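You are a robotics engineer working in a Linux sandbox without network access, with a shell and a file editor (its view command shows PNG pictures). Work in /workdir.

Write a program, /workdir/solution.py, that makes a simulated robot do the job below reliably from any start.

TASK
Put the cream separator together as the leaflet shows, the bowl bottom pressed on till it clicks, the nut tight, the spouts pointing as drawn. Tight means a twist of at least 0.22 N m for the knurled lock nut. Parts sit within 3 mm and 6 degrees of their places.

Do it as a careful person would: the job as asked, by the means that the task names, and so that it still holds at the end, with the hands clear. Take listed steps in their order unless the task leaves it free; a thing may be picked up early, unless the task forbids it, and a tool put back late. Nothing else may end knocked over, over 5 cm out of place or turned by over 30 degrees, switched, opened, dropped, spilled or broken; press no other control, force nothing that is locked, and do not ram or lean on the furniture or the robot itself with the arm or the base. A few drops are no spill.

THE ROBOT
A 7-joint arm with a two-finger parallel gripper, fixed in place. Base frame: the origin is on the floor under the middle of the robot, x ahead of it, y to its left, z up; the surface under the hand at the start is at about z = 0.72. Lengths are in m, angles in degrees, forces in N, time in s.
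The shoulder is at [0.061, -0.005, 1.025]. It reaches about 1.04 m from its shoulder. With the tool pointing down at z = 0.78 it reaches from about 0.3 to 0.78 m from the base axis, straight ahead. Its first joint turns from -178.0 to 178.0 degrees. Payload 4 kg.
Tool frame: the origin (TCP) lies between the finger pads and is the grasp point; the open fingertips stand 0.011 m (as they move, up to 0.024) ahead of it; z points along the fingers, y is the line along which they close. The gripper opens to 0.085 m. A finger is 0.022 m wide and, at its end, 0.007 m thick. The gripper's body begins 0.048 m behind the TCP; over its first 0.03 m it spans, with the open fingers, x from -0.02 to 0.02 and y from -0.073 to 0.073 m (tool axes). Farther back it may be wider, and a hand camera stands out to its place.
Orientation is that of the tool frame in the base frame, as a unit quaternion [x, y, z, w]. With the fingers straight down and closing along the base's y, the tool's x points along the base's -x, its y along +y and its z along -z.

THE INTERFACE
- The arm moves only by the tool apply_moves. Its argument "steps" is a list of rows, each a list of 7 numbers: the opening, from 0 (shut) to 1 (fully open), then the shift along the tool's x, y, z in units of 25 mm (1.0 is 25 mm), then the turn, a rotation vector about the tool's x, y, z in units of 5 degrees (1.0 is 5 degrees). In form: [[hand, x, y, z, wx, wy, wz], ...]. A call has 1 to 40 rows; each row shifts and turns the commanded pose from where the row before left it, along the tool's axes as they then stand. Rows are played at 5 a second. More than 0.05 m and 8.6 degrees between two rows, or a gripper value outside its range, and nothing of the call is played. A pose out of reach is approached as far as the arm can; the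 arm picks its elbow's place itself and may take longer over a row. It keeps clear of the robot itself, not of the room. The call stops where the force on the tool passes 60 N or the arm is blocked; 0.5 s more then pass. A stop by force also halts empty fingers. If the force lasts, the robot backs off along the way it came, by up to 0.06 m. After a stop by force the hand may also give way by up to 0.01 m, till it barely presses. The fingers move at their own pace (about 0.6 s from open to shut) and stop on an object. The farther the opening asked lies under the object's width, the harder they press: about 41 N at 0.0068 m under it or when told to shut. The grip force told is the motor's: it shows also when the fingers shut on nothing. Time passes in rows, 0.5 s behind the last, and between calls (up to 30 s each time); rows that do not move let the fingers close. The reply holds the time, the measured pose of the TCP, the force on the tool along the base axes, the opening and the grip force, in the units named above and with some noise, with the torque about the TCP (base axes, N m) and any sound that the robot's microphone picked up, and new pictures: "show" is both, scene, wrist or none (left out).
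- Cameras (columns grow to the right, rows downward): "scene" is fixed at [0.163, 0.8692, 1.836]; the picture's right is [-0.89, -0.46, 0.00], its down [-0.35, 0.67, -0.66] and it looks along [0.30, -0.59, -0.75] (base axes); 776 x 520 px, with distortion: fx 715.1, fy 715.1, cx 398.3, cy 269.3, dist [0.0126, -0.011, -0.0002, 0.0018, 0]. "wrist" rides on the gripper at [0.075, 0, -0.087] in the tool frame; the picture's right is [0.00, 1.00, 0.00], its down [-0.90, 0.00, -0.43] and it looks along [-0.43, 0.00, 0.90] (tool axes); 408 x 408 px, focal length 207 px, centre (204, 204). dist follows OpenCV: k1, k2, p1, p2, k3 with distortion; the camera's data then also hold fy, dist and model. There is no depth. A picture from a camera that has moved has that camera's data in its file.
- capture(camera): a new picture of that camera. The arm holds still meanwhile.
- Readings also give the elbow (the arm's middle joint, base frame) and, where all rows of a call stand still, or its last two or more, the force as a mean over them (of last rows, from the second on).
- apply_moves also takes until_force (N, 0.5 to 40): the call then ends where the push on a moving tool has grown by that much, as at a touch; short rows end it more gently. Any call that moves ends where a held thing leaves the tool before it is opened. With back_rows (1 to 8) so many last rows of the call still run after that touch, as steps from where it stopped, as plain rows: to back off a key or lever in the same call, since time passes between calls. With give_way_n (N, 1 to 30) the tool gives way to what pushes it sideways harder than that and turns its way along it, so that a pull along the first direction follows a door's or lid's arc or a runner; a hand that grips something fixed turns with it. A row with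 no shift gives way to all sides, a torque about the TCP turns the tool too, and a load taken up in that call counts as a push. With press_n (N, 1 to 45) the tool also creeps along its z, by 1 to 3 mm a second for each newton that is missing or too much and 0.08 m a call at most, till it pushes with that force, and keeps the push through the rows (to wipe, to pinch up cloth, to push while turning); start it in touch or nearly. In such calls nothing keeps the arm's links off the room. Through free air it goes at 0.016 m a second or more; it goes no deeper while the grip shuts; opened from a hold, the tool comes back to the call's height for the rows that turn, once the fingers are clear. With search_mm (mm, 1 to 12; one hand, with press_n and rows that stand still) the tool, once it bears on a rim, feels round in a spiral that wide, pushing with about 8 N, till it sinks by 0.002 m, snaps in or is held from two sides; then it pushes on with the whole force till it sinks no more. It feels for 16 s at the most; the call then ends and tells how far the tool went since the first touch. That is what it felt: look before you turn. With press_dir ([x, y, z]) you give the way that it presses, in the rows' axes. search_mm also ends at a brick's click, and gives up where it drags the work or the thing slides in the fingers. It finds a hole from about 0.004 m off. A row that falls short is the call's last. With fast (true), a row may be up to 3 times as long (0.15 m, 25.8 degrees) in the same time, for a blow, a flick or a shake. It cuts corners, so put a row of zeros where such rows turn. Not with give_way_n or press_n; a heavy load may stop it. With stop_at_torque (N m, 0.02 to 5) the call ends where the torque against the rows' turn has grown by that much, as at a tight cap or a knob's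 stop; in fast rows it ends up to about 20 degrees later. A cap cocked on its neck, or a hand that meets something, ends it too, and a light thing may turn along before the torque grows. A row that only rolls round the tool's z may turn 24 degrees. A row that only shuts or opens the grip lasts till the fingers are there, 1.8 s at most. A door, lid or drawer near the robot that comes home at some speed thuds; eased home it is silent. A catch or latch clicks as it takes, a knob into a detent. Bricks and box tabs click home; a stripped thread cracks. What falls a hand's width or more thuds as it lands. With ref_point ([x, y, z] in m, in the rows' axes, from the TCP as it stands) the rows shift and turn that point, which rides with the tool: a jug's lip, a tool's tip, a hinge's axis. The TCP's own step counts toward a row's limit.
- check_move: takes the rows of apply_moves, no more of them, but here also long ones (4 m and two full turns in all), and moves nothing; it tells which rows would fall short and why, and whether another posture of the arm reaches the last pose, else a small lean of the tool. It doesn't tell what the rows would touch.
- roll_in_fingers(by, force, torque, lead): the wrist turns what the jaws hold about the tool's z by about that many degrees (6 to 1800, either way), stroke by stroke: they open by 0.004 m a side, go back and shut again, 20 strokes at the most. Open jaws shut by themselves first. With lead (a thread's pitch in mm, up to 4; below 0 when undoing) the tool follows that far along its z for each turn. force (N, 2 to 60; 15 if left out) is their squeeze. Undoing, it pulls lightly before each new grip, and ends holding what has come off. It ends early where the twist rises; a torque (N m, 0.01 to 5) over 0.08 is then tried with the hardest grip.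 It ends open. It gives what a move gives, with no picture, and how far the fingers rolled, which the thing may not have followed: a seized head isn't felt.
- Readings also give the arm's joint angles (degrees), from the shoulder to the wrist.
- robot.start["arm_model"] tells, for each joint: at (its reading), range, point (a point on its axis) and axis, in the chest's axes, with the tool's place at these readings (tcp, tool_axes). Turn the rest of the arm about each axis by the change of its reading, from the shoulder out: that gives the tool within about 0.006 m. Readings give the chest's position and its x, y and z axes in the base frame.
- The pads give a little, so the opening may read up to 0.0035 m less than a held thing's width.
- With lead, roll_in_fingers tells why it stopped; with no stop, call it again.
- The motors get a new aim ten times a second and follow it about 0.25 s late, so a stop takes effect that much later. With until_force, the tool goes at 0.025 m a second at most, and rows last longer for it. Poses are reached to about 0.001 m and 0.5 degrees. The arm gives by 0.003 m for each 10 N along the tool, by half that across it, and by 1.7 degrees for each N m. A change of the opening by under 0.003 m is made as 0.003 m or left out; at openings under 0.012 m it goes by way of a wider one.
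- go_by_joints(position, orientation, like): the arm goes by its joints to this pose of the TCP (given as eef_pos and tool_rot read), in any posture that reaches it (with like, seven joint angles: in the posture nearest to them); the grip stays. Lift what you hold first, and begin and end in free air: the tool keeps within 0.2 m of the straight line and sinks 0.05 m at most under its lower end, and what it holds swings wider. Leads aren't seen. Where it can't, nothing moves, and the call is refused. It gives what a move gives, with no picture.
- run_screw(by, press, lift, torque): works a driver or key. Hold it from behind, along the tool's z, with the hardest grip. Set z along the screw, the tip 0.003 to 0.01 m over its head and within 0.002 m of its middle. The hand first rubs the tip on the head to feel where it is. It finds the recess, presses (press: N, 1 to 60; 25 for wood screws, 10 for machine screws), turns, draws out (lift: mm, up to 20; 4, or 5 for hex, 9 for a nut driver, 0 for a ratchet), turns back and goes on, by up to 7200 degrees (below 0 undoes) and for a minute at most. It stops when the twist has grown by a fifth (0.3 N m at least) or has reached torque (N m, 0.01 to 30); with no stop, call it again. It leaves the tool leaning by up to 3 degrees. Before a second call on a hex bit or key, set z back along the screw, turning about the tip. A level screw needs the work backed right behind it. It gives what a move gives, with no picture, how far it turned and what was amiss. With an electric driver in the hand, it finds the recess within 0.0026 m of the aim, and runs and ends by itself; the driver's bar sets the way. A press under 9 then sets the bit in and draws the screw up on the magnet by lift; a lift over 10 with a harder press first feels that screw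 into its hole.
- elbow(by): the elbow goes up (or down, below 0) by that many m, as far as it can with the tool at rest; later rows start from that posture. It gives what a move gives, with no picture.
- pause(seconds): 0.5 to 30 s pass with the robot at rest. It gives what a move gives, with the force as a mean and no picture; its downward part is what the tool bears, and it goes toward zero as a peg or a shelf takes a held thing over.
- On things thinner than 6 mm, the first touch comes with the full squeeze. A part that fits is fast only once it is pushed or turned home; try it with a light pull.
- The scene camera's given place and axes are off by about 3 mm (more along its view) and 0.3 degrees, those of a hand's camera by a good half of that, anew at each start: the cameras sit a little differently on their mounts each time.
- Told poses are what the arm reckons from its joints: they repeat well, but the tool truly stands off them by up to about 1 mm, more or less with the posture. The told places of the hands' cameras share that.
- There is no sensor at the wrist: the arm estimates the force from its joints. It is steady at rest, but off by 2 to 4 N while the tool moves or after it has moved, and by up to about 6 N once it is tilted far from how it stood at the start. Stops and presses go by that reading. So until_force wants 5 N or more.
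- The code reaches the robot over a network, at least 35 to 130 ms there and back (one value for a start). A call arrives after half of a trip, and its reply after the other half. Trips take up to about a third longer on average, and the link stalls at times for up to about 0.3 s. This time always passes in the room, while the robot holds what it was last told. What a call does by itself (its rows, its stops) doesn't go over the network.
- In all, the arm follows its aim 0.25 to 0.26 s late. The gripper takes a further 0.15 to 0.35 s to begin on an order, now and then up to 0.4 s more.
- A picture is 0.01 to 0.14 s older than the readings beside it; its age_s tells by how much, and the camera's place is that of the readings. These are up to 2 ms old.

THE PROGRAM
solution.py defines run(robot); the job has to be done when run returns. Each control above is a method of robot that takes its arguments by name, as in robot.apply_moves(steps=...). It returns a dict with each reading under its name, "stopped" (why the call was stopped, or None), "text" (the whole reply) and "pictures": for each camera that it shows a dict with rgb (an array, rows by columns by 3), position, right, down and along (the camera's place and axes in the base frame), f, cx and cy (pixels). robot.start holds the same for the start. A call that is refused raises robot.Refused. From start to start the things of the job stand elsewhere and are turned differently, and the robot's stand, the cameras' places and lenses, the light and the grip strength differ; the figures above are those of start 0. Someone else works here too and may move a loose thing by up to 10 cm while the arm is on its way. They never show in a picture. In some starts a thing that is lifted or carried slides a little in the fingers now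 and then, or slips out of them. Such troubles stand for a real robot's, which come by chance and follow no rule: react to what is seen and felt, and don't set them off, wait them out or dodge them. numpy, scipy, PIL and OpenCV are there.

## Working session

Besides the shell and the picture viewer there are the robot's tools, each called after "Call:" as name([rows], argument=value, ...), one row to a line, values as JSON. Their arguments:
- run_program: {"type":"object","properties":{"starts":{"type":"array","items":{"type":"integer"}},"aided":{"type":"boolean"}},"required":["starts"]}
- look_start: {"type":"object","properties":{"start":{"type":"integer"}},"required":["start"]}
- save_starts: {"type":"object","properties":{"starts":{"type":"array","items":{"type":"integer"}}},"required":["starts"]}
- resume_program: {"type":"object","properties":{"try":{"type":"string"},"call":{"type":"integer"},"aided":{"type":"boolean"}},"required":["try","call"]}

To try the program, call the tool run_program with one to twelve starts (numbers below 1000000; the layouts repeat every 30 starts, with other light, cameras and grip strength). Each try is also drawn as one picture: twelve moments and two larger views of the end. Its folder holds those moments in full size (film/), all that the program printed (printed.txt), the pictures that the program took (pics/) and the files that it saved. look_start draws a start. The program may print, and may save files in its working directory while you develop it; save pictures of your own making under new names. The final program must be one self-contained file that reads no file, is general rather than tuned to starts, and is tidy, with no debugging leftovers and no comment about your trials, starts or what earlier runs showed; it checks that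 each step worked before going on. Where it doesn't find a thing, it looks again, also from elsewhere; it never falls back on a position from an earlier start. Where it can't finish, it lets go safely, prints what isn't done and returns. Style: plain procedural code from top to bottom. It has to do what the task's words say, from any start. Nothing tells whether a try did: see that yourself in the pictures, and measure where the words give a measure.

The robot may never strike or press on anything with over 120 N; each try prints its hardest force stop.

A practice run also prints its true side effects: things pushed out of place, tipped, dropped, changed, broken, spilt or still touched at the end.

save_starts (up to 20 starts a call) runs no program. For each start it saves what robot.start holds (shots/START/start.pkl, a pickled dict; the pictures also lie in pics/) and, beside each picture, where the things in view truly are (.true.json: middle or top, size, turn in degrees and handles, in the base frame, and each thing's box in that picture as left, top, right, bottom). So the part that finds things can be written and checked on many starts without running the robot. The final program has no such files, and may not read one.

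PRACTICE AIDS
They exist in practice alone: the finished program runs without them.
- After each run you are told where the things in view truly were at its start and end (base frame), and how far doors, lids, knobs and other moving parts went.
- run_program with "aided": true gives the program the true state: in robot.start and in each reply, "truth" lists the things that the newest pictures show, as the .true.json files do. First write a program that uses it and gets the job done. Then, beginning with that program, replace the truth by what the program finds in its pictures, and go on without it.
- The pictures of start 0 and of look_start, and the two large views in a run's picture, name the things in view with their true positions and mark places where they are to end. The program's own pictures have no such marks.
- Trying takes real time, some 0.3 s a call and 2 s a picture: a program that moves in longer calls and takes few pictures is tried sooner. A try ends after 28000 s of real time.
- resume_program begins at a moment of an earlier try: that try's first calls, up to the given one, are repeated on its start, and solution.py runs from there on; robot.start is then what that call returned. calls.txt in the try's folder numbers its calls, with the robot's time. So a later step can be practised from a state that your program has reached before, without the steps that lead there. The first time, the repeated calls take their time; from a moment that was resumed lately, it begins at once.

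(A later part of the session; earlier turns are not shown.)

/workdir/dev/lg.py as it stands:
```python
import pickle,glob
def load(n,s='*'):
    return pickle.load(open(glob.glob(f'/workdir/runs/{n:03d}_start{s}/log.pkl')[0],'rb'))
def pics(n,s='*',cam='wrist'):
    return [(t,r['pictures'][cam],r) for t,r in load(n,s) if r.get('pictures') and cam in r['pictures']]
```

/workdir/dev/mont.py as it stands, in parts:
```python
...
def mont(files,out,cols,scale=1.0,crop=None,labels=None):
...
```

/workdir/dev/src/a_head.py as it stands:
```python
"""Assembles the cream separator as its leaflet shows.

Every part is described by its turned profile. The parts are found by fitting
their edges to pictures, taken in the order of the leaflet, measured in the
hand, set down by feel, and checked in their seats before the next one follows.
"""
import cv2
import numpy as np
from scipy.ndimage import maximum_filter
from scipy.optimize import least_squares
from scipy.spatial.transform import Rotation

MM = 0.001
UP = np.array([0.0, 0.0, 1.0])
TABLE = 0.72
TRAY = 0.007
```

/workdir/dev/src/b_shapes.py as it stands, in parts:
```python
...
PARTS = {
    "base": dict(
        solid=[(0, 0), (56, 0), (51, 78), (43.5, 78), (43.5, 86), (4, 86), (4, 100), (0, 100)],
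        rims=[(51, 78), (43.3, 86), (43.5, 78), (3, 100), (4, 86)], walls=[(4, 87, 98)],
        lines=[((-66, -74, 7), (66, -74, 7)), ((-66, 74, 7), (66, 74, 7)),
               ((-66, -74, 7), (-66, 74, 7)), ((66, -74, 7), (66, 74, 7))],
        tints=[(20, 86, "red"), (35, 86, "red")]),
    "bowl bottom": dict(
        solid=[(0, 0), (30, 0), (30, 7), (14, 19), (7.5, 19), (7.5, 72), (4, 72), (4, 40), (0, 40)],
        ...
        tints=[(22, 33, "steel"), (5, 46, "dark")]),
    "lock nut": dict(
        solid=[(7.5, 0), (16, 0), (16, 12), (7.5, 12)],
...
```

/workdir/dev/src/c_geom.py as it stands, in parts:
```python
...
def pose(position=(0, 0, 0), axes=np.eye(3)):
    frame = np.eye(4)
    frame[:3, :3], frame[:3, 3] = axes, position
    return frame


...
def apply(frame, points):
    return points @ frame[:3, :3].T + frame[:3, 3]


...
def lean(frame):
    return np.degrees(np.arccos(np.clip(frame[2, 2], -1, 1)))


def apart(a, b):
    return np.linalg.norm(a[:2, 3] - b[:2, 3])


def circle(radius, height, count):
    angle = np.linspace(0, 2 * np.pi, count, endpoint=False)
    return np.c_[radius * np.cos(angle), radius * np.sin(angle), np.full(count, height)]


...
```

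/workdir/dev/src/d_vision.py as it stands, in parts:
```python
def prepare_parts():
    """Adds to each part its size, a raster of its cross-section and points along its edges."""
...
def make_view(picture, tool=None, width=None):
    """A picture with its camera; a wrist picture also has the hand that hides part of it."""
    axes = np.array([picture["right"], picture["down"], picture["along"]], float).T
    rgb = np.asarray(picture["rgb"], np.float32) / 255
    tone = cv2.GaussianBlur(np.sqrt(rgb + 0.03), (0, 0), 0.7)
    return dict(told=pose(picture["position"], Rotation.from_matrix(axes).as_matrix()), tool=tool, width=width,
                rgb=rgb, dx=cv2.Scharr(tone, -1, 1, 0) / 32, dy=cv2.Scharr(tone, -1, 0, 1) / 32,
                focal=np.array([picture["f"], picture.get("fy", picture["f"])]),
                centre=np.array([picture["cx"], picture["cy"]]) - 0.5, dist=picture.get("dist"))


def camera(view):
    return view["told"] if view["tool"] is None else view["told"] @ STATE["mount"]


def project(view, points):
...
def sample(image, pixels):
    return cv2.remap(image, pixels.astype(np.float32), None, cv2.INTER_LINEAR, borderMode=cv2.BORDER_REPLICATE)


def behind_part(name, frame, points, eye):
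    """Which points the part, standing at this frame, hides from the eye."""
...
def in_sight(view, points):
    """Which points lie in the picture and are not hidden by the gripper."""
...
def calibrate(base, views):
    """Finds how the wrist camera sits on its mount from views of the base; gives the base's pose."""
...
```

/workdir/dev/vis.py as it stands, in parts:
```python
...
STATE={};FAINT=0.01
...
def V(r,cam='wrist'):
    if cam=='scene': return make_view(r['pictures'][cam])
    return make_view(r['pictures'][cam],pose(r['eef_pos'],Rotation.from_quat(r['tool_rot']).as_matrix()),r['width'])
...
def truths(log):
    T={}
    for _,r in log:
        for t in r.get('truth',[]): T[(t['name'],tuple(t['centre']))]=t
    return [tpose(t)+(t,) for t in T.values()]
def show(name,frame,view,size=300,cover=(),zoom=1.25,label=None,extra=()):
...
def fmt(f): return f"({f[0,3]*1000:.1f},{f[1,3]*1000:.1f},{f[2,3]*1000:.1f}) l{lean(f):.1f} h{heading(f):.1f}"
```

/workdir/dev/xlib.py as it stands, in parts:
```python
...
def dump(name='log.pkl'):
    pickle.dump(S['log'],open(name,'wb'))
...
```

View /workdir/dev/m1.png

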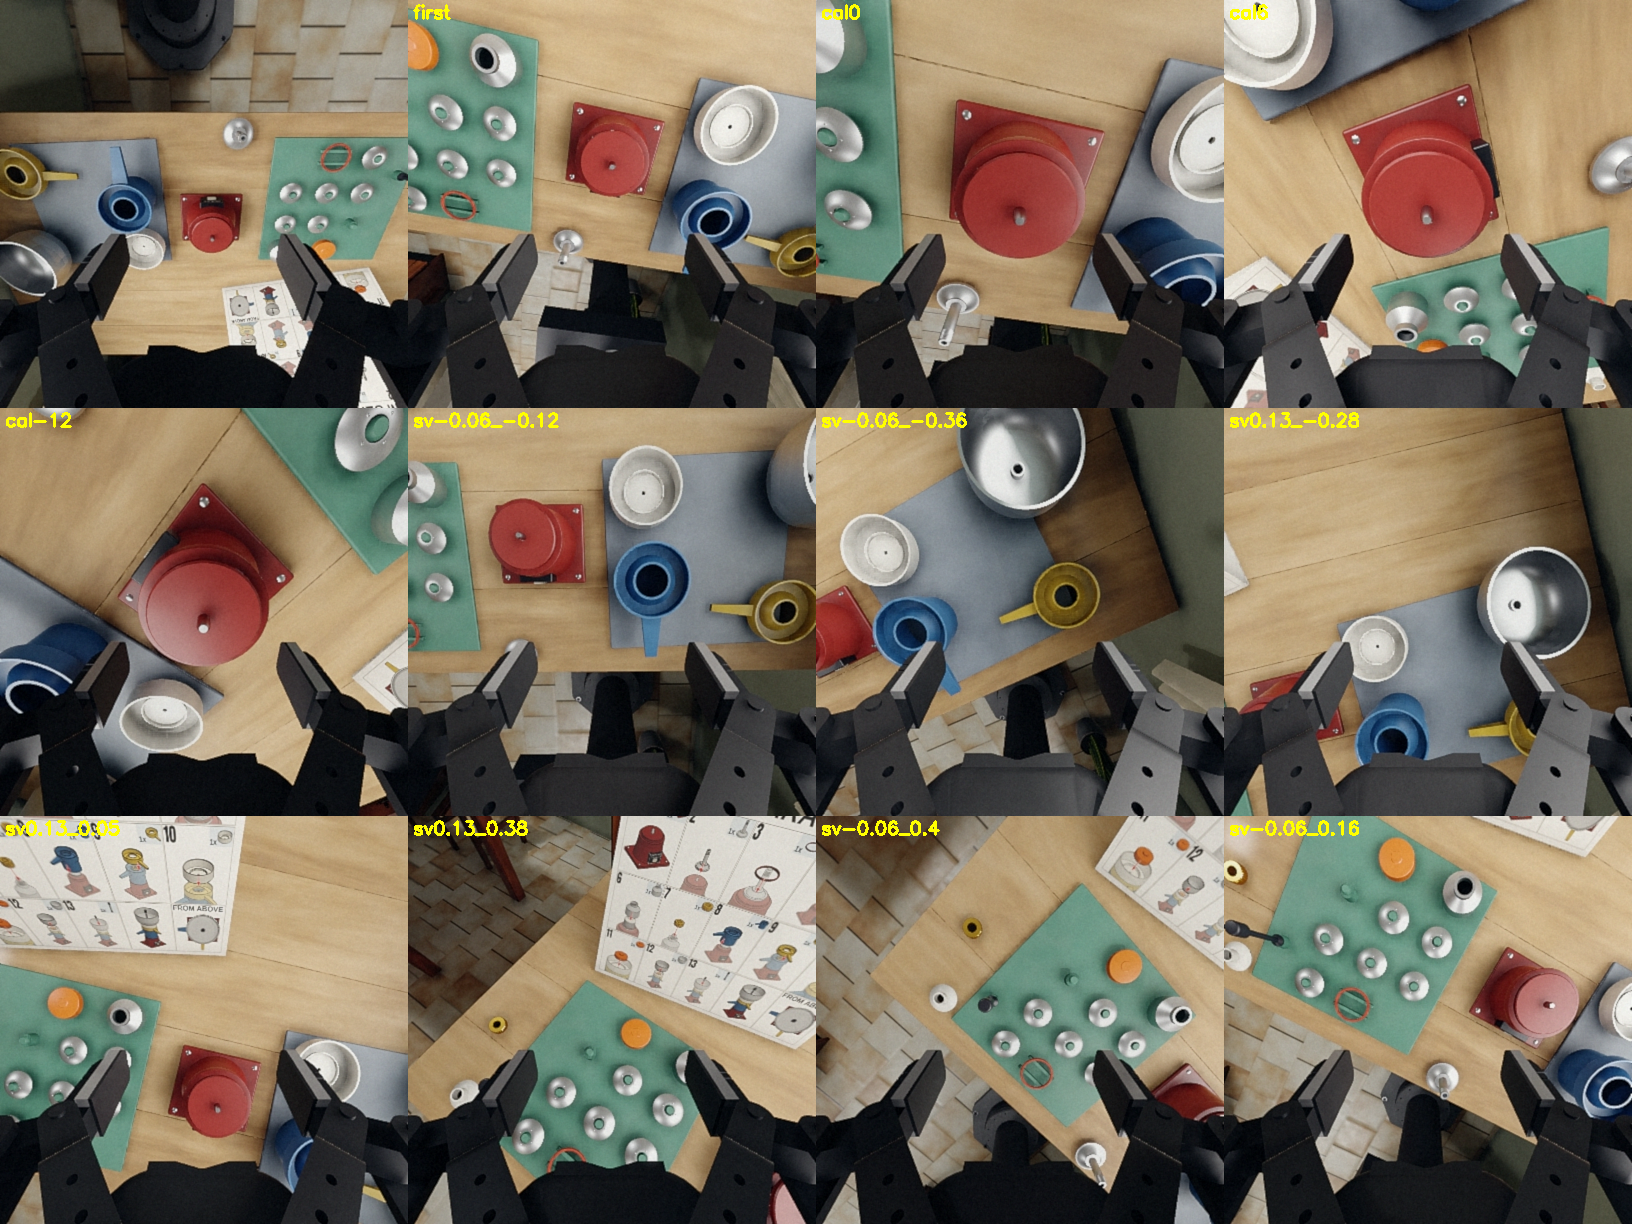

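```bash
cd /workdir/dev; cat ex2.py; cat t1.py t2.py; python3 - <<'E'
from vis import *
for t,p,r in pics(5): print(t,r['eef_pos'],r['width'],end=' | ')
for n,f,t in truths(load(5)): print(n,fmt(f))
E
```

```text
def run(robot):
    init(robot)
    T={'bb':((0.4425,-0.082,0.75),[(90,0,0.15),(55,0,0.15),(25,-60,0.16),(25,60,0.16)]),
       'base':((0.58,-0.085,0.81),[(90,0,0.16),(55,0,0.15),(20,0,0.16),(20,-60,0.16)]),
       'hood':((0.674,0.093,0.76),[(90,0,0.15),(55,0,0.15),(35,-30,0.17)]),
       'disc':((0.511,0.09,0.745),[(90,0,0.15),(55,0,0.15),(25,30,0.16)]),
       'ring':((0.429,0.169,0.737),[(90,0,0.15),(55,0,0.15),(25,40,0.16)]),
       'pin':((0.466,0.322,0.79),[(90,0,0.18),(55,0,0.17),(25,20,0.18)]),
       'nut':((0.5627,0.3088,0.735),[(90,0,0.17),(60,-30,0.15)]),
       'top':((0.574,0.395,0.735),[(90,0,0.15),(55,0,0.15),(25,-10,0.16)]),
       'float':((0.667,0.304,0.735),[(90,0,0.15),(55,0,0.15),(35,-40,0.16)]),
       'skim':((0.491,-0.276,0.79),[(90,0,0.17),(55,0,0.17),(20,20,0.2),(20,-60,0.2)]),
       'cream':((0.5,-0.507,0.745),[(90,-40,0.17),(55,-40,0.17),(22,-20,0.2),(22,0,0.2)]),
       'cham':((0.664,-0.261,0.75),[(90,0,0.17),(55,0,0.18),(45,50,0.2)]),
       'tank':((0.713,-0.496,0.78),[(90,-30,0.2),(60,-30,0.2),(25,-10,0.24)])}
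    for n,(c,vs) in T.items():
        for el,az,d in vs:
            e,a=np.radians([el,az])
            al=np.array([np.cos(e)*np.cos(a),np.cos(e)*np.sin(a),-np.sin(e)])
            p,R=cam_pose(c,al,d,az)
            p0,R0=meas()
            go([p0[0],p0[1],0.93],R0,tag='up')
            go([p[0],p[1],0.93],R,tag='over')
            r=go(p,R,tag=f'{n}_{el}_{az}',show='wrist',still=1)
    p0,R0=meas()
    go([p0[0],p0[1],1.0],R0,tag='up')
    dump()
from vis import *
import time
o=[]
for s in (3,5,13,26):
    STATE['mount']=np.eye(4)
    L=load(7,s);T=truths(L);b=[f for n,f,t in T if n=='base'][0]
    cal=[V(r) for t,r in L if t.startswith('cal')];sv=[V(r) for t,r in L if t.startswith('sv')]
    for vs in (cal,cal+sv):
        STATE['mount']=np.eye(4);t0=time.time()
        f=calibrate(b,vs);M=STATE['mount']
        print(s,'err',np.round((f-b)[:3,3]*1000,2),round(wrap(heading(f)-heading(b)),2),'mount',np.round(M[:3,3]*1000,2),np.round(np.degrees(rotvec(M[:3,:3])),2),round(time.time()-t0,1),[ (np.round((fit('base',f,[v],1,.01,.01,1)[0]-f)[:2,3]*1000,2).tolist()) for v in cal])
    o+=[show('base',f,v,380,zoom=1.6) for v in cal[:2]]
    if s in (3,5):
        tv=[V(r) for t,r in L if t.startswith('tank')];tk=[f for n,f,t in T if n=='milk tank'][0]
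        f,q,_=fit('milk tank',tk,tv);print(fmt(f),fmt(tk),q);o+=[show('milk tank',f,tv[-1],380)]
mont(o,'m1.png',5)
from vis import *
o=[]
for s in (5,26):
    L=load(7,s);sv=[V(r) for t,r in L if t.startswith('sv')]
    g=np.median([np.sqrt((v['dx']**2+v['dy']**2).sum(2)) for v in sv],0)
    m=np.mean([v['rgb'] for v in sv],0)
    for im in (np.uint8(255*m[:,:,::-1]**0.6),cv2.cvtColor(np.uint8(np.clip(g*2500,0,255)),cv2.COLOR_GRAY2BGR)):
        im=cv2.resize(im[225:335,50:160],None,fx=4.4,fy=4.4,interpolation=cv2.INTER_CUBIC)
        v=sv[0];w=v['width']/2;t=0.007
        for a,b in (((.011,-w,t),(.011,-w,t-.0375)),((-.011,-w,t),(-.011,-w,t-.0375)),((.011,-w,t),(-.011,-w,t)),((.011,-w-.0075,t),(.011,-w-.0075,t-.0375)),((.011,-w,t),(.011,-w-.0075,t))):
            for u in (project(v,apply(v['tool'],np.linspace(a,b,6)))+0.5-[50,225])*4.4: cv2.circle(im,(int(u[0]),int(u[1])),2,(0,255,0),-1)
        o.append(im)
mont(o,'m1.png',4)
 [0.4856, 0.244, 1.0542] 0.0851 | bb_90_0 [0.4724, -0.0818, 0.7881] 0.0851 | bb_55_0 [0.4445, -0.0815, 0.7988] 0.0851 | bb_25_-60 [0.4258, -0.0545, 0.7977] 0.0851 | bb_25_60 [0.4301, -0.0775, 0.9272] 0.0851 | base_90_0 [0.61, -0.0851, 0.8584] 0.0851 | base_55_0 [0.5816, -0.0856, 0.8587] 0.0851 | base_20_0 [0.5443, -0.085, 0.8547] 0.0851 | base_20_-60 [0.5619, -0.0536, 0.8551] 0.0851 | hood_90_0 [0.6807, 0.0692, 0.9232] 0.0851 | hood_55_0 [0.675, 0.0931, 0.8087] 0.0851 | hood_35_-30 [0.6474, 0.1084, 0.8182] 0.0851 | disc_90_0 [0.5405, 0.0886, 0.7841] 0.0851 | disc_55_0 [0.5141, 0.0906, 0.7958] 0.0851 | disc_25_30 [0.4829, 0.0742, 0.7933] 0.0851 | ring_90_0 [0.4591, 0.1714, 0.7761] 0.0851 | ring_55_0 [0.4318, 0.1682, 0.7859] 0.0851 | ring_25_40 [0.4054, 0.1489, 0.9262] 0.0851 | pin_90_0 [0.4963, 0.3221, 0.8589] 0.0851 | pin_55_0 [0.4571, 0.3216, 0.8551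] 0.0851 | pin_25_20 [0.4202, 0.3046, 0.8475] 0.0851 | nut_90_0 [0.5922, 0.3081, 0.7942] 0.0851 | nut_60_-30 [0.5686, 0.305, 0.7838] 0.0851 | top_90_0 [0.5912, 0.3654, 0.908] 0.0851 | top_55_0 [0.5766, 0.3952, 0.7851] 0.0851 | top_25_-10 [0.542, 0.4018, 0.7835] 0.0851 | float_90_0 [0.6497, 0.3328, 0.9225] 0.0851 | float_55_0 [0.6698, 0.304, 0.7844] 0.0851 | float_35_-40 [0.649, 0.3198, 0.7893] 0.0851 | skim_90_0 [0.5216, -0.2753, 0.8488] 0.0851 | skim_55_0 [0.4811, -0.2763, 0.8564] 0.0851 | skim_20_20 [0.4216, -0.3021, 0.849] 0.0851 | skim_20_-60 [0.4556, -0.2121, 0.8496] 0.0851 | cream_90_-40 [0.5081, -0.4624, 0.9258] 0.0851 | cream_55_-40 [0.4929, -0.5002, 0.8112] 0.0851 | cream_22_-20 [0.4326, -0.4834, 0.8067] 0.0851 | cream_22_0 [0.431, -0.4915, 0.9274] 0.0851 | cham_90_0 [0.5855, -0.3548, 0.9262] 0.0851 | cham_55_0 [0.65, -0.26, 0.8244] 0.0851 | cham_45_50 [0.6464, -0.2652, 0.9293] 0.0851 | tank_90_-30 [0.6464, -0.2699, 0.9285] 0.0851 | tank_60_-30 [0.6501, -0.2905, 0.9252] 0.0851 | tank_25_-10 [0.6107, -0.4776, 0.8618] 0.0851 | base (580.0,-85.0,720.0) l0.0 h-180.0
rubber ring (429.0,169.0,735.0) l0.0 h-179.0
cone disc (427.0,250.0,737.8) l0.0 h-179.0
cone disc (511.0,90.0,737.8) l0.0 h-179.0
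cone disc (510.0,171.0,737.8) l0.0 h-179.0
cone disc (508.0,252.0,737.8) l0.0 h-179.0
cone disc (593.0,91.0,737.8) l0.0 h-179.0
cone disc (592.0,172.0,737.8) l0.0 h-179.0
top disc (574.0,395.0,720.5) l0.0 h88.0
bowl hood (674.0,93.0,727.0) l0.0 h-179.0
skim milk spout (524.4,-273.1,726.5) l0.0 h-175.0
cream spout (497.1,-540.4,726.5) l0.0 h85.0
float chamber (664.0,-261.0,726.5) l0.0 h-175.0
float (667.0,304.0,726.5) l0.0 h16.0
milk tank (713.0,-496.0,725.0) l0.0 h97.0
tap pin (466.0,322.0,727.5) l0.0 h-179.0
```

```bash
cd /workdir/dev; python3 - <<'E'
import re
s=open('src/d_vision.py').read()
s=s.replace('''rgb=rgb, dx=''','''rgb=rgb, tone=tone, dx=''')
open('src/d_vision.py','w').write(s)
E
cat > src/e_find.py <<'E'
def laid_flat(view):
    """The directions of the view's edges, doubled, as they fall on a grid on the table."""
    if "flat" not in view:
        steps = (np.arange(400) - 200) * CELL
        grid = np.dstack([*np.meshgrid(steps, steps), np.zeros((400, 400))]) + [*camera(view)[:2, 3], TABLE]
        tone = sample(view["tone"], project(view, grid))
        field = ((cv2.Scharr(tone, -1, 1, 0) + 1j * cv2.Scharr(tone, -1, 0, 1)) ** 2).sum(2) / 32 ** 2
        field *= in_sight(view, grid.reshape(-1, 3)).reshape(400, 400) / (abs(field) + (1.5 * FAINT) ** 2)
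        view["flat"] = np.float32(field.real), np.float32(field.imag)
    return view["flat"]


def round_places(name, view, count):
    """The places on the table where this view shows rims most like those of the part."""
    eye = camera(view)[:3, 3]
    foot = TABLE + PARTS[name]["foot"] * MM
    merit = np.zeros((400, 400), np.float32)
    for radius, height in PARTS[name]["rims"][:2]:
        scale = (eye[2] - TABLE) / (eye[2] - foot - height * MM)
        size = radius * MM * scale / CELL
        steps = np.arange(-int(size) - 3, int(size) + 4)
        z = steps + 1j * steps[:, None] + 1e-9
        ring = np.exp(-0.5 * ((abs(z) - size) / (0.6 + 0.015 * size)) ** 2)
        ring = ring / ring.sum() * (z / abs(z)) ** 2
        cosine, sine = laid_flat(view)
        answer = cv2.filter2D(cosine, -1, ring.real) + cv2.filter2D(sine, -1, ring.imag)
        back = np.array([[scale, 0, 200 * (1 - scale)], [0, scale, 200 * (1 - scale)]])
        answer = cv2.warpAffine(answer, back, (400, 400), flags=cv2.INTER_LINEAR | cv2.WARP_INVERSE_MAP)
        merit += maximum_filter(answer, 3) * 0.5 if merit.any() else answer
    rows, columns = np.nonzero((merit == maximum_filter(merit, 7)) & (merit > 0.25))
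    places = [(merit[r, c], pose([eye[0] + (c - 200) * CELL, eye[1] + (r - 200) * CELL, foot]))
              for r, c in zip(rows, columns)]
    return sorted(places, key=lambda place: -place[0])[:count]


def colours(name, frame, views, cover=()):
    """The median colour that the views show on each of the part's tinted circles."""
    found = []
    for radius, height, _ in PARTS[name]["tints"]:
        points = apply(frame, circle(radius, height + 0.5, 24) * MM)
        seen = []
        for view in views:
            free = in_sight(view, points)
            for other, place in [(name, frame), *cover]:
                free &= ~behind_part(other, place, points, camera(view)[:3, 3])
            seen.extend(sample(view["rgb"], project(view, points)[None])[0][free])
        found.append(np.median(seen, 0) if len(seen) > 3 else None)
    return found
E
python3 - <<'E'
s=open('/workdir/dev/src/b_shapes.py').read()
for n,f in (("base",0),("bowl bottom",2),("rubber ring",15),("cone disc",18),("top disc",5),("bowl hood",4),("lock nut",4),("skim milk spout",5),("cream spout",5),("float chamber",5),("float",4),("milk tank",4),("tap pin",8)):
    s=s.replace(f'    "{n}": dict(\n',f'    "{n}": dict(\n        foot={f},\n')
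open('/workdir/dev/src/b_shapes.py','w').write(s)
E
echo 'CELL = 0.002' >> src/a_head.py
cat > t4.py <<'E'
from vis import *
import time
from multiprocessing import Pool
cv2.setNumThreads(1)
def one(s):
    STATE['mount']=np.eye(4)
    L=load(8,s);T=truths([x for x in L if x[0].startswith('sv')]);b=[f for n,f,t in T if n=='base'][0]
    cal=[V(r) for t,r in L if t.startswith('cal')];sv=[V(r) for t,r in L if t.startswith('sv')]
    calibrate(b,cal[1:]+sv)
    out=[]
    t0=time.time()
    R={n:[round_places(n,v,40) for v in sv] for n in PARTS}
    for n,f,t in T:
        rk=[]
        for ps in R[n]:
            k=[(i,m) for i,(m,p) in enumerate(ps) if apart(p,f)<0.012]
            if k: rk.append((k[0][0],round(float(k[0][1]),2)))
        rk.sort()
        if not rk or rk[0][0]>(6 if n=='cone disc' else 0): out.append((n,round(lean(f)),t['tilt'],rk[:3]))
    return s,np.round(STATE['mount'][:3,3]*1000,1),round(time.time()-t0,1),out
for r in Pool(2).map(one,(0,1,2,3,4,5,6,8,10,12,13,14)): print(r)
E
OMP_NUM_THREADS=1 OPENBLAS_NUM_THREADS=1 python3 t4.py
```

```text
(0, array([ 0.8,  0.3, -4.2]), 3.9, [('rubber ring', 0, 0, [(1, 1.33), (1, 1.33)]), ('tap pin', 0, 0, [(3, 0.95), (4, 0.9)])])
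(1, array([-0.3,  2. , -6.7]), 4.1, [('tap pin', 0, 0, [(5, 0.77), (8, 0.7)])])
(2, array([-0.7,  4.5, -5.8]), 3.9, [('float', 0, 0, [(1, 0.86)]), ('tap pin', 0, 0, [(2, 0.74), (5, 0.76)])])
(3, array([ 0.1,  2.8, -8.1]), 4.0, [('tap pin', 0, 0, [(1, 0.94), (7, 0.68)])])
(4, array([ 1.2,  5.2, -1. ]), 4.5, [('rubber ring', 0, 0, [(1, 1.32), (1, 1.33)]), ('tap pin', 0, 0, [(2, 0.93), (8, 0.71)])])
(5, array([ 1.2, -3.8,  4.5]), 4.5, [('tap pin', 0, 0, [(2, 0.74), (2, 0.88)])])
(6, array([ 1.1,  0.6, -0.7]), 4.2, [('tap pin', 0, 0, [(4, 0.82), (8, 0.65)])])
(8, array([ 2.1,  3.2, -2.3]), 4.5, [('float', 0, 0, [(1, 1.3), (2, 1.02)]), ('tap pin', 0, 0, [(2, 0.86), (6, 0.69)])])
(10, array([-0.4,  1. ,  3.1]), 4.2, [('tap pin', 0, 0, [(5, 0.68)])])
(12, array([-0.5, -0.4,  2.9]), 4.0, [('tap pin', 0, 0, [(1, 0.75), (5, 0.68)])])
(13, array([-2.1, -1.1, -0.9]), 4.2, [('tap pin', 0, 0, [(3, 0.86), (4, 0.78)])])
(14, array([-0.5, -0.3,  0.8]), 3.9, [])
```

```bash
cd /workdir/dev; cat > t5.py <<'E'
from vis import *
import time
from multiprocessing import Pool
cv2.setNumThreads(1)
def one(a):
    run,s=a
    STATE['mount']=np.eye(4)
    L=load(run,s);T=truths([x for x in L if x[0].startswith('sv')]);b=[f for n,f,t in T if n=='base'][0]
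    cal=[V(r) for t,r in L if t.startswith('cal')];sv=[V(r) for t,r in L if t.startswith('sv')]
    calibrate(b,cal[1:]+sv)
    out=[]
    t0=time.time()
    for n in PARTS:
        pl=sorted([p for v in sv for p in round_places(n,v,9 if n in('cone disc','tap pin') else 4)],key=lambda p:-p[0])
        tried=[]
        for m,g in pl:
            if any(apart(g,t)<0.008 for t in tried) or len(tried)>=(12 if n in('cone disc','tap pin') else 7): continue
            tried.append(g)
            f,q,_=fit(n,g,sv,3,3,5)
            tr=[(apart(f,tf),tn,tf) for tn,tf,t in T if apart(f,tf)<0.015]
            out.append(dict(s=s,n=n,m=m,f=f,q=q,col=colours(n,f,sv),truth=min(tr,key=lambda x:x[0]) if tr else None))
    return s,STATE['mount'],round(time.time()-t0,1),out,T
R=Pool(2).map(one,[(8,s) for s in (0,1,2,3,4,5,6,8,10,12,13,14)]+[(7,26)])
pickle.dump(R,open('cands.pkl','wb'))
for n in PARTS:
    good=[c for r in R for c in r[3] if c['n']==n and c['truth'] and c['truth'][1]==n]
    bad=[c for r in R for c in r[3] if c['n']==n and not (c['truth'] and c['truth'][1]==n)]
    print(n,'good',np.round(sorted(c['q'] for c in good)[:14],2),'\n    bad',[(round(c['q'],2),c['truth'] and c['truth'][1][:6]) for c in sorted(bad,key=lambda c:-c['q'])[:16]])
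print([r[2] for r in R])
E
OMP_NUM_THREADS=1 OPENBLAS_NUM_THREADS=1 python3 t5.py
```

```text
base good [0.44 0.47 0.49 0.52 0.54 0.54 0.54 0.54 0.55 0.57 0.57 0.58 0.59 0.61] 
    bad [(0.33, None), (0.31, 'skim m'), (0.31, 'skim m'), (0.3, 'skim m'), (0.3, None), (0.3, 'skim m'), (0.3, 'cream '), (0.29, 'cream '), (0.28, 'cream '), (0.28, 'skim m'), (0.28, None), (0.28, 'skim m'), (0.28, 'cream '), (0.28, 'skim m'), (0.28, 'skim m'), (0.27, 'cream ')]
bowl bottom good [] 
    bad [(0.48, None), (0.41, None), (0.37, 'rubber'), (0.36, 'rubber'), (0.36, 'rubber'), (0.36, 'rubber'), (0.35, 'bowl h'), (0.34, 'rubber'), (0.34, 'rubber'), (0.34, 'rubber'), (0.33, 'rubber'), (0.33, 'rubber'), (0.32, 'bowl h'), (0.32, 'bowl h'), (0.32, 'float'), (0.31, 'rubber')]
rubber ring good [0.47 0.5  0.51 0.52 0.52 0.52 0.53 0.55 0.55 0.57 0.62 0.63 0.64] 
    bad [(0.51, None), (0.45, 'float'), (0.45, 'float'), (0.45, None), (0.44, 'bowl h'), (0.43, None), (0.43, 'float'), (0.42, 'float'), (0.42, 'cream '), (0.41, 'cream '), (0.41, 'float'), (0.4, 'float'), (0.4, 'bowl h'), (0.4, 'float'), (0.4, 'float'), (0.4, 'float')]
cone disc good [0.27 0.27 0.29 0.29 0.48 0.49 0.53 0.53 0.54 0.54 0.56 0.56 0.56 0.56] 
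    bad [(0.76, 'top di'), (0.72, 'top di'), (0.7, 'top di'), (0.7, 'top di'), (0.68, 'top di'), (0.66, 'top di'), (0.62, 'top di'), (0.62, 'rubber'), (0.62, 'top di'), (0.61, 'top di'), (0.6, 'rubber'), (0.6, 'rubber'), (0.6, 'top di'), (0.59, 'rubber'), (0.57, 'rubber'), (0.56, 'rubber')]
top disc good [0.41 0.43 0.44 0.46 0.48 0.5  0.52 0.53 0.53 0.53 0.59 0.6  0.63] 
    bad [(0.51, 'cone d'), (0.5, 'cone d'), (0.5, 'cone d'), (0.49, 'cone d'), (0.49, 'cone d'), (0.49, 'cone d'), (0.49, 'cone d'), (0.49, 'cone d'), (0.49, 'cone d'), (0.49, 'cone d'), (0.48, 'cone d'), (0.48, 'cone d'), (0.47, 'cone d'), (0.47, 'cone d'), (0.47, 'cone d'), (0.46, 'cone d')]
bowl hood good [0.43 0.45 0.51 0.52 0.55 0.56 0.57 0.57 0.58 0.59 0.59 0.62 0.62] 
    bad [(0.46, None), (0.45, None), (0.44, 'rubber'), (0.41, 'rubber'), (0.41, None), (0.41, 'rubber'), (0.41, None), (0.4, None), (0.39, 'rubber'), (0.38, 'cream '), (0.38, 'rubber'), (0.38, 'cream '), (0.37, 'rubber'), (0.36, None), (0.36, 'cream '), (0.36, 'cream ')]
lock nut good [] 
    bad [(0.77, None), (0.7, None), (0.69, None), (0.68, None), (0.68, None), (0.68, None), (0.66, None), (0.62, None), (0.62, None), (0.6, None), (0.5, None), (0.48, None), (0.42, None), (0.33, 'cone d'), (0.32, 'cone d'), (0.32, 'cone d')]
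skim milk spout good [0.41 0.46 0.47 0.48 0.55 0.56 0.56 0.57 0.58 0.58 0.58 0.58 0.58 0.58] 
    bad [(0.3, None), (0.27, 'float '), (0.27, 'cream '), (0.26, 'cream '), (0.26, 'cream '), (0.24, 'base'), (0.24, None), (0.23, 'base'), (0.23, 'base'), (0.23, 'cream '), (0.22, 'base'), (0.21, 'base'), (0.21, None), (0.21, 'base'), (0.21, 'base'), (0.2, None)]
cream spout good [0.37 0.52 0.52 0.52 0.53 0.56 0.58 0.59 0.59 0.59 0.62 0.66 0.67] 
    bad [(0.45, 'float '), (0.45, 'float '), (0.44, 'float '), (0.44, 'float '), (0.43, 'float '), (0.43, 'float '), (0.43, 'float '), (0.43, 'float '), (0.43, 'float '), (0.43, 'float '), (0.42, 'float '), (0.41, 'float '), (0.4, 'float '), (0.39, 'float '), (0.39, 'float '), (0.37, 'float ')]
float chamber good [0.3  0.47 0.53 0.56 0.58 0.59 0.59 0.62 0.62 0.62 0.63 0.65 0.66 0.67] 
    bad [(0.64, 'cream '), (0.64, 'cream '), (0.61, 'cream '), (0.61, 'cream '), (0.6, 'cream '), (0.6, 'cream '), (0.59, 'cream '), (0.59, 'cream '), (0.54, 'cream '), (0.52, 'cream '), (0.5, 'cream '), (0.43, 'cream '), (0.39, 'cream '), (0.28, 'skim m'), (0.28, 'skim m'), (0.26, None)]
float good [0.51 0.61 0.61 0.62 0.63 0.66 0.66 0.66 0.7  0.73 0.74 0.77] 
    bad [(0.55, 'rubber'), (0.55, 'rubber'), (0.53, 'rubber'), (0.53, 'rubber'), (0.53, 'rubber'), (0.49, 'rubber'), (0.49, 'cream '), (0.49, 'rubber'), (0.48, 'rubber'), (0.48, 'rubber'), (0.47, 'rubber'), (0.47, 'rubber'), (0.47, 'rubber'), (0.46, 'cream '), (0.45, 'cream '), (0.45, 'rubber')]
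milk tank good [0.41 0.52 0.52 0.53 0.54 0.55 0.55 0.55 0.56 0.59 0.6  0.63 0.64 0.67] 
    bad [(0.24, None), (0.22, None), (0.22, None), (0.2, None), (0.2, None), (0.2, None), (0.2, None), (0.19, None), (0.19, None), (0.19, None), (0.19, None), (0.19, None), (0.19, None), (0.19, 'base'), (0.19, None), (0.19, None)]
tap pin good [0.53 0.56 0.58 0.58 0.59 0.59 0.61 0.62 0.63 0.65] 
    bad [(0.39, None), (0.37, None), (0.34, None), (0.33, None), (0.29, None), (0.28, None), (0.26, 'bowl h'), (0.25, None), (0.25, None), (0.23, None), (0.23, None), (0.23, None), (0.23, None), (0.23, None), (0.23, None), (0.22, 'bowl h')]
[8.8, 8.9, 8.6, 9.0, 8.7, 8.9, 8.9, 8.8, 8.8, 9.1, 9.1, 9.1, 10.9]
```

```bash
cd /workdir/dev; cat > t6.py <<'E'
from vis import *
L=load(5);T=truths(L);b=[f for n,f,t in T if n=='base'][0]
vs={t:V(r) for t,r in L if r.get('pictures')}
calibrate(b,[v for t,v in vs.items() if t.startswith(('base','disc','bb','cham_55','skim_20'))]);print(STATE['mount'][:3,3]*1000)
o=[]
bb=[v for t,v in vs.items() if t.startswith('bb')]
for v in bb:
    pl=round_places('bowl bottom',v,3);print([(round(float(m),2),fmt(p)) for m,p in pl])
mont([np.uint8(255*v['rgb'][:,:,::-1]) for t,v in vs.items() if t.startswith(('bb','base'))],'m1.png',4)
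E
python3 t6.py
```

```text
[ 0.26001975 -1.6519164  -1.37498738]
[(0.77, '(388.6,-18.3,722.0) l0.0 h0.0'), (0.44, '(398.6,-36.3,722.0) l0.0 h0.0'), (0.42, '(490.6,-230.3,722.0) l0.0 h0.0')]
[(0.84, '(388.0,-19.1,722.0) l0.0 h0.0'), (0.66, '(524.0,102.9,722.0) l0.0 h0.0'), (0.6, '(552.0,-87.1,722.0) l0.0 h0.0')]
[(0.7, '(387.7,-18.7,722.0) l0.0 h0.0'), (0.56, '(583.7,-222.7,722.0) l0.0 h0.0'), (0.48, '(429.7,-146.7,722.0) l0.0 h0.0')]
[(0.95, '(623.4,-379.3,722.0) l0.0 h0.0'), (0.8, '(605.4,98.7,722.0) l0.0 h0.0'), (0.8, '(511.4,92.7,722.0) l0.0 h0.0')]
```

View /workdir/dev/m1.png

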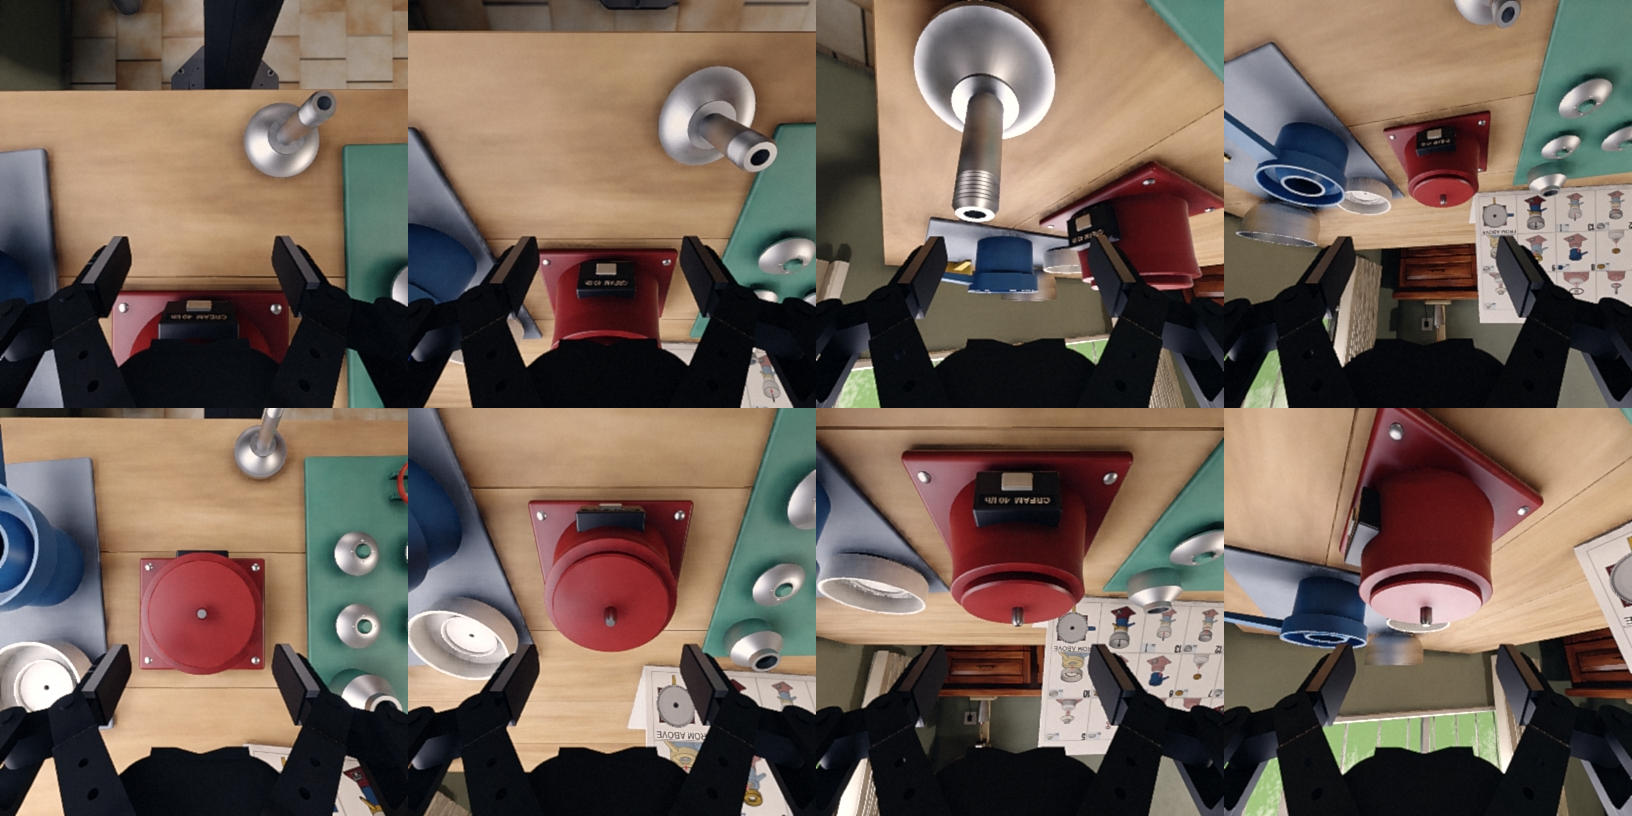

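```bash
cd /workdir/dev; cat > hough.py <<'E'
from vis import *
def hough(name,items,R,H,step=0.5,occl=True):
    """items: (frame,view,mount)"""
    rs=np.arange(1,R,step);hs=np.arange(-3,H,step)
    acc=np.zeros((len(hs),len(rs)));cnt=np.zeros_like(acc)
    ang=np.linspace(0,2*np.pi,48,endpoint=False);u=np.c_[np.cos(ang),np.sin(ang),0*ang];t=np.cross(UP,u)
    for f,v,M in items:
        STATE['mount']=M
        for i,h in enumerate(hs):
            P=(rs[:,None,None]*u+UP*h)*MM
            W=apply(f,P);px=project(v,W);tg=project(v,apply(f,P+t*1e-4))-px;tg/=np.linalg.norm(tg,axis=2,keepdims=True)+1e-12
            n=tg[...,::-1]*[1,-1];dx,dy=sample(v['dx'],px),sample(v['dy'],px)
            c=np.linalg.norm(dx*n[...,:1]+dy*n[...,1:],axis=2);r=np.linalg.norm(dx*tg[...,:1]+dy*tg[...,1:],axis=2)
            s=np.maximum(c-1.5*r,0);s=s/(s+0.02)
            ok=in_sight(v,W.reshape(-1,3)).reshape(s.shape)
            acc[i]+=(s*ok).sum(1);cnt[i]+=ok.sum(1)
    A=acc/np.maximum(cnt,1)
    pk=sorted([(round(float(A[i,j]),2),float(rs[j]),float(hs[i])) for i,j in zip(*np.nonzero(A==maximum_filter(A,5)))],reverse=True)[:12]
    im=cv2.resize(cv2.applyColorMap(np.uint8(255*np.clip(A/A.max(),0,1)**2),cv2.COLORMAP_INFERNO),None,fx=8*step,fy=8*step,interpolation=cv2.INTER_NEAREST)
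    sol=(np.array(PARTS[name]['solid'])-[1-step/2,-3-step/2])*8
    cv2.polylines(im,[np.int32(sol)],True,(0,255,0),1)
    return pk,im[::-1].copy()
E
cat > t6.py <<'E'
from hough import *
L=load(5);T=truths(L);b=[f for n,f,t in T if n=='base'][0]
vs={t:V(r) for t,r in L if r.get('pictures')}
calibrate(b,[v for t,v in vs.items() if t.startswith(('base','disc','bb','cham_55','skim_20'))]);M=STATE['mount']
bb=[v for t,v in vs.items() if t in ('bb_90_0','bb_55_0','bb_25_-60','base_90_0')]
PARTS['bowl bottom']['rims']=[(4,72),(7,71.5)];prepare_parts()
f,q,_=fit('bowl bottom',pose([0.388,-0.0187,0.72]),bb,3,0.3,0.1);print(fmt(f),q)
pk,im=hough('bowl bottom',[(f,v,M) for v in bb],36,78);print(pk)
mont([im]+[show('bowl bottom',f,v,640) for v in bb[1:3]],'m1.png',3)
E
python3 t6.py
```

```text
(387.7,-18.7,719.4) l0.0 h0.0 0.4060147325129544
[(0.9, 3.5, 71.5), (0.68, 6.5, 71.5), (0.65, 31.0, 9.5), (0.52, 29.5, 4.0), (0.42, 7.0, 57.5), (0.41, 8.0, 69.0), (0.4, 14.5, 20.0), (0.4, 2.0, 69.0), (0.33, 6.5, 68.0), (0.32, 8.0, 66.5), (0.32, 7.5, 19.5), (0.26, 1.0, 62.0)]
```

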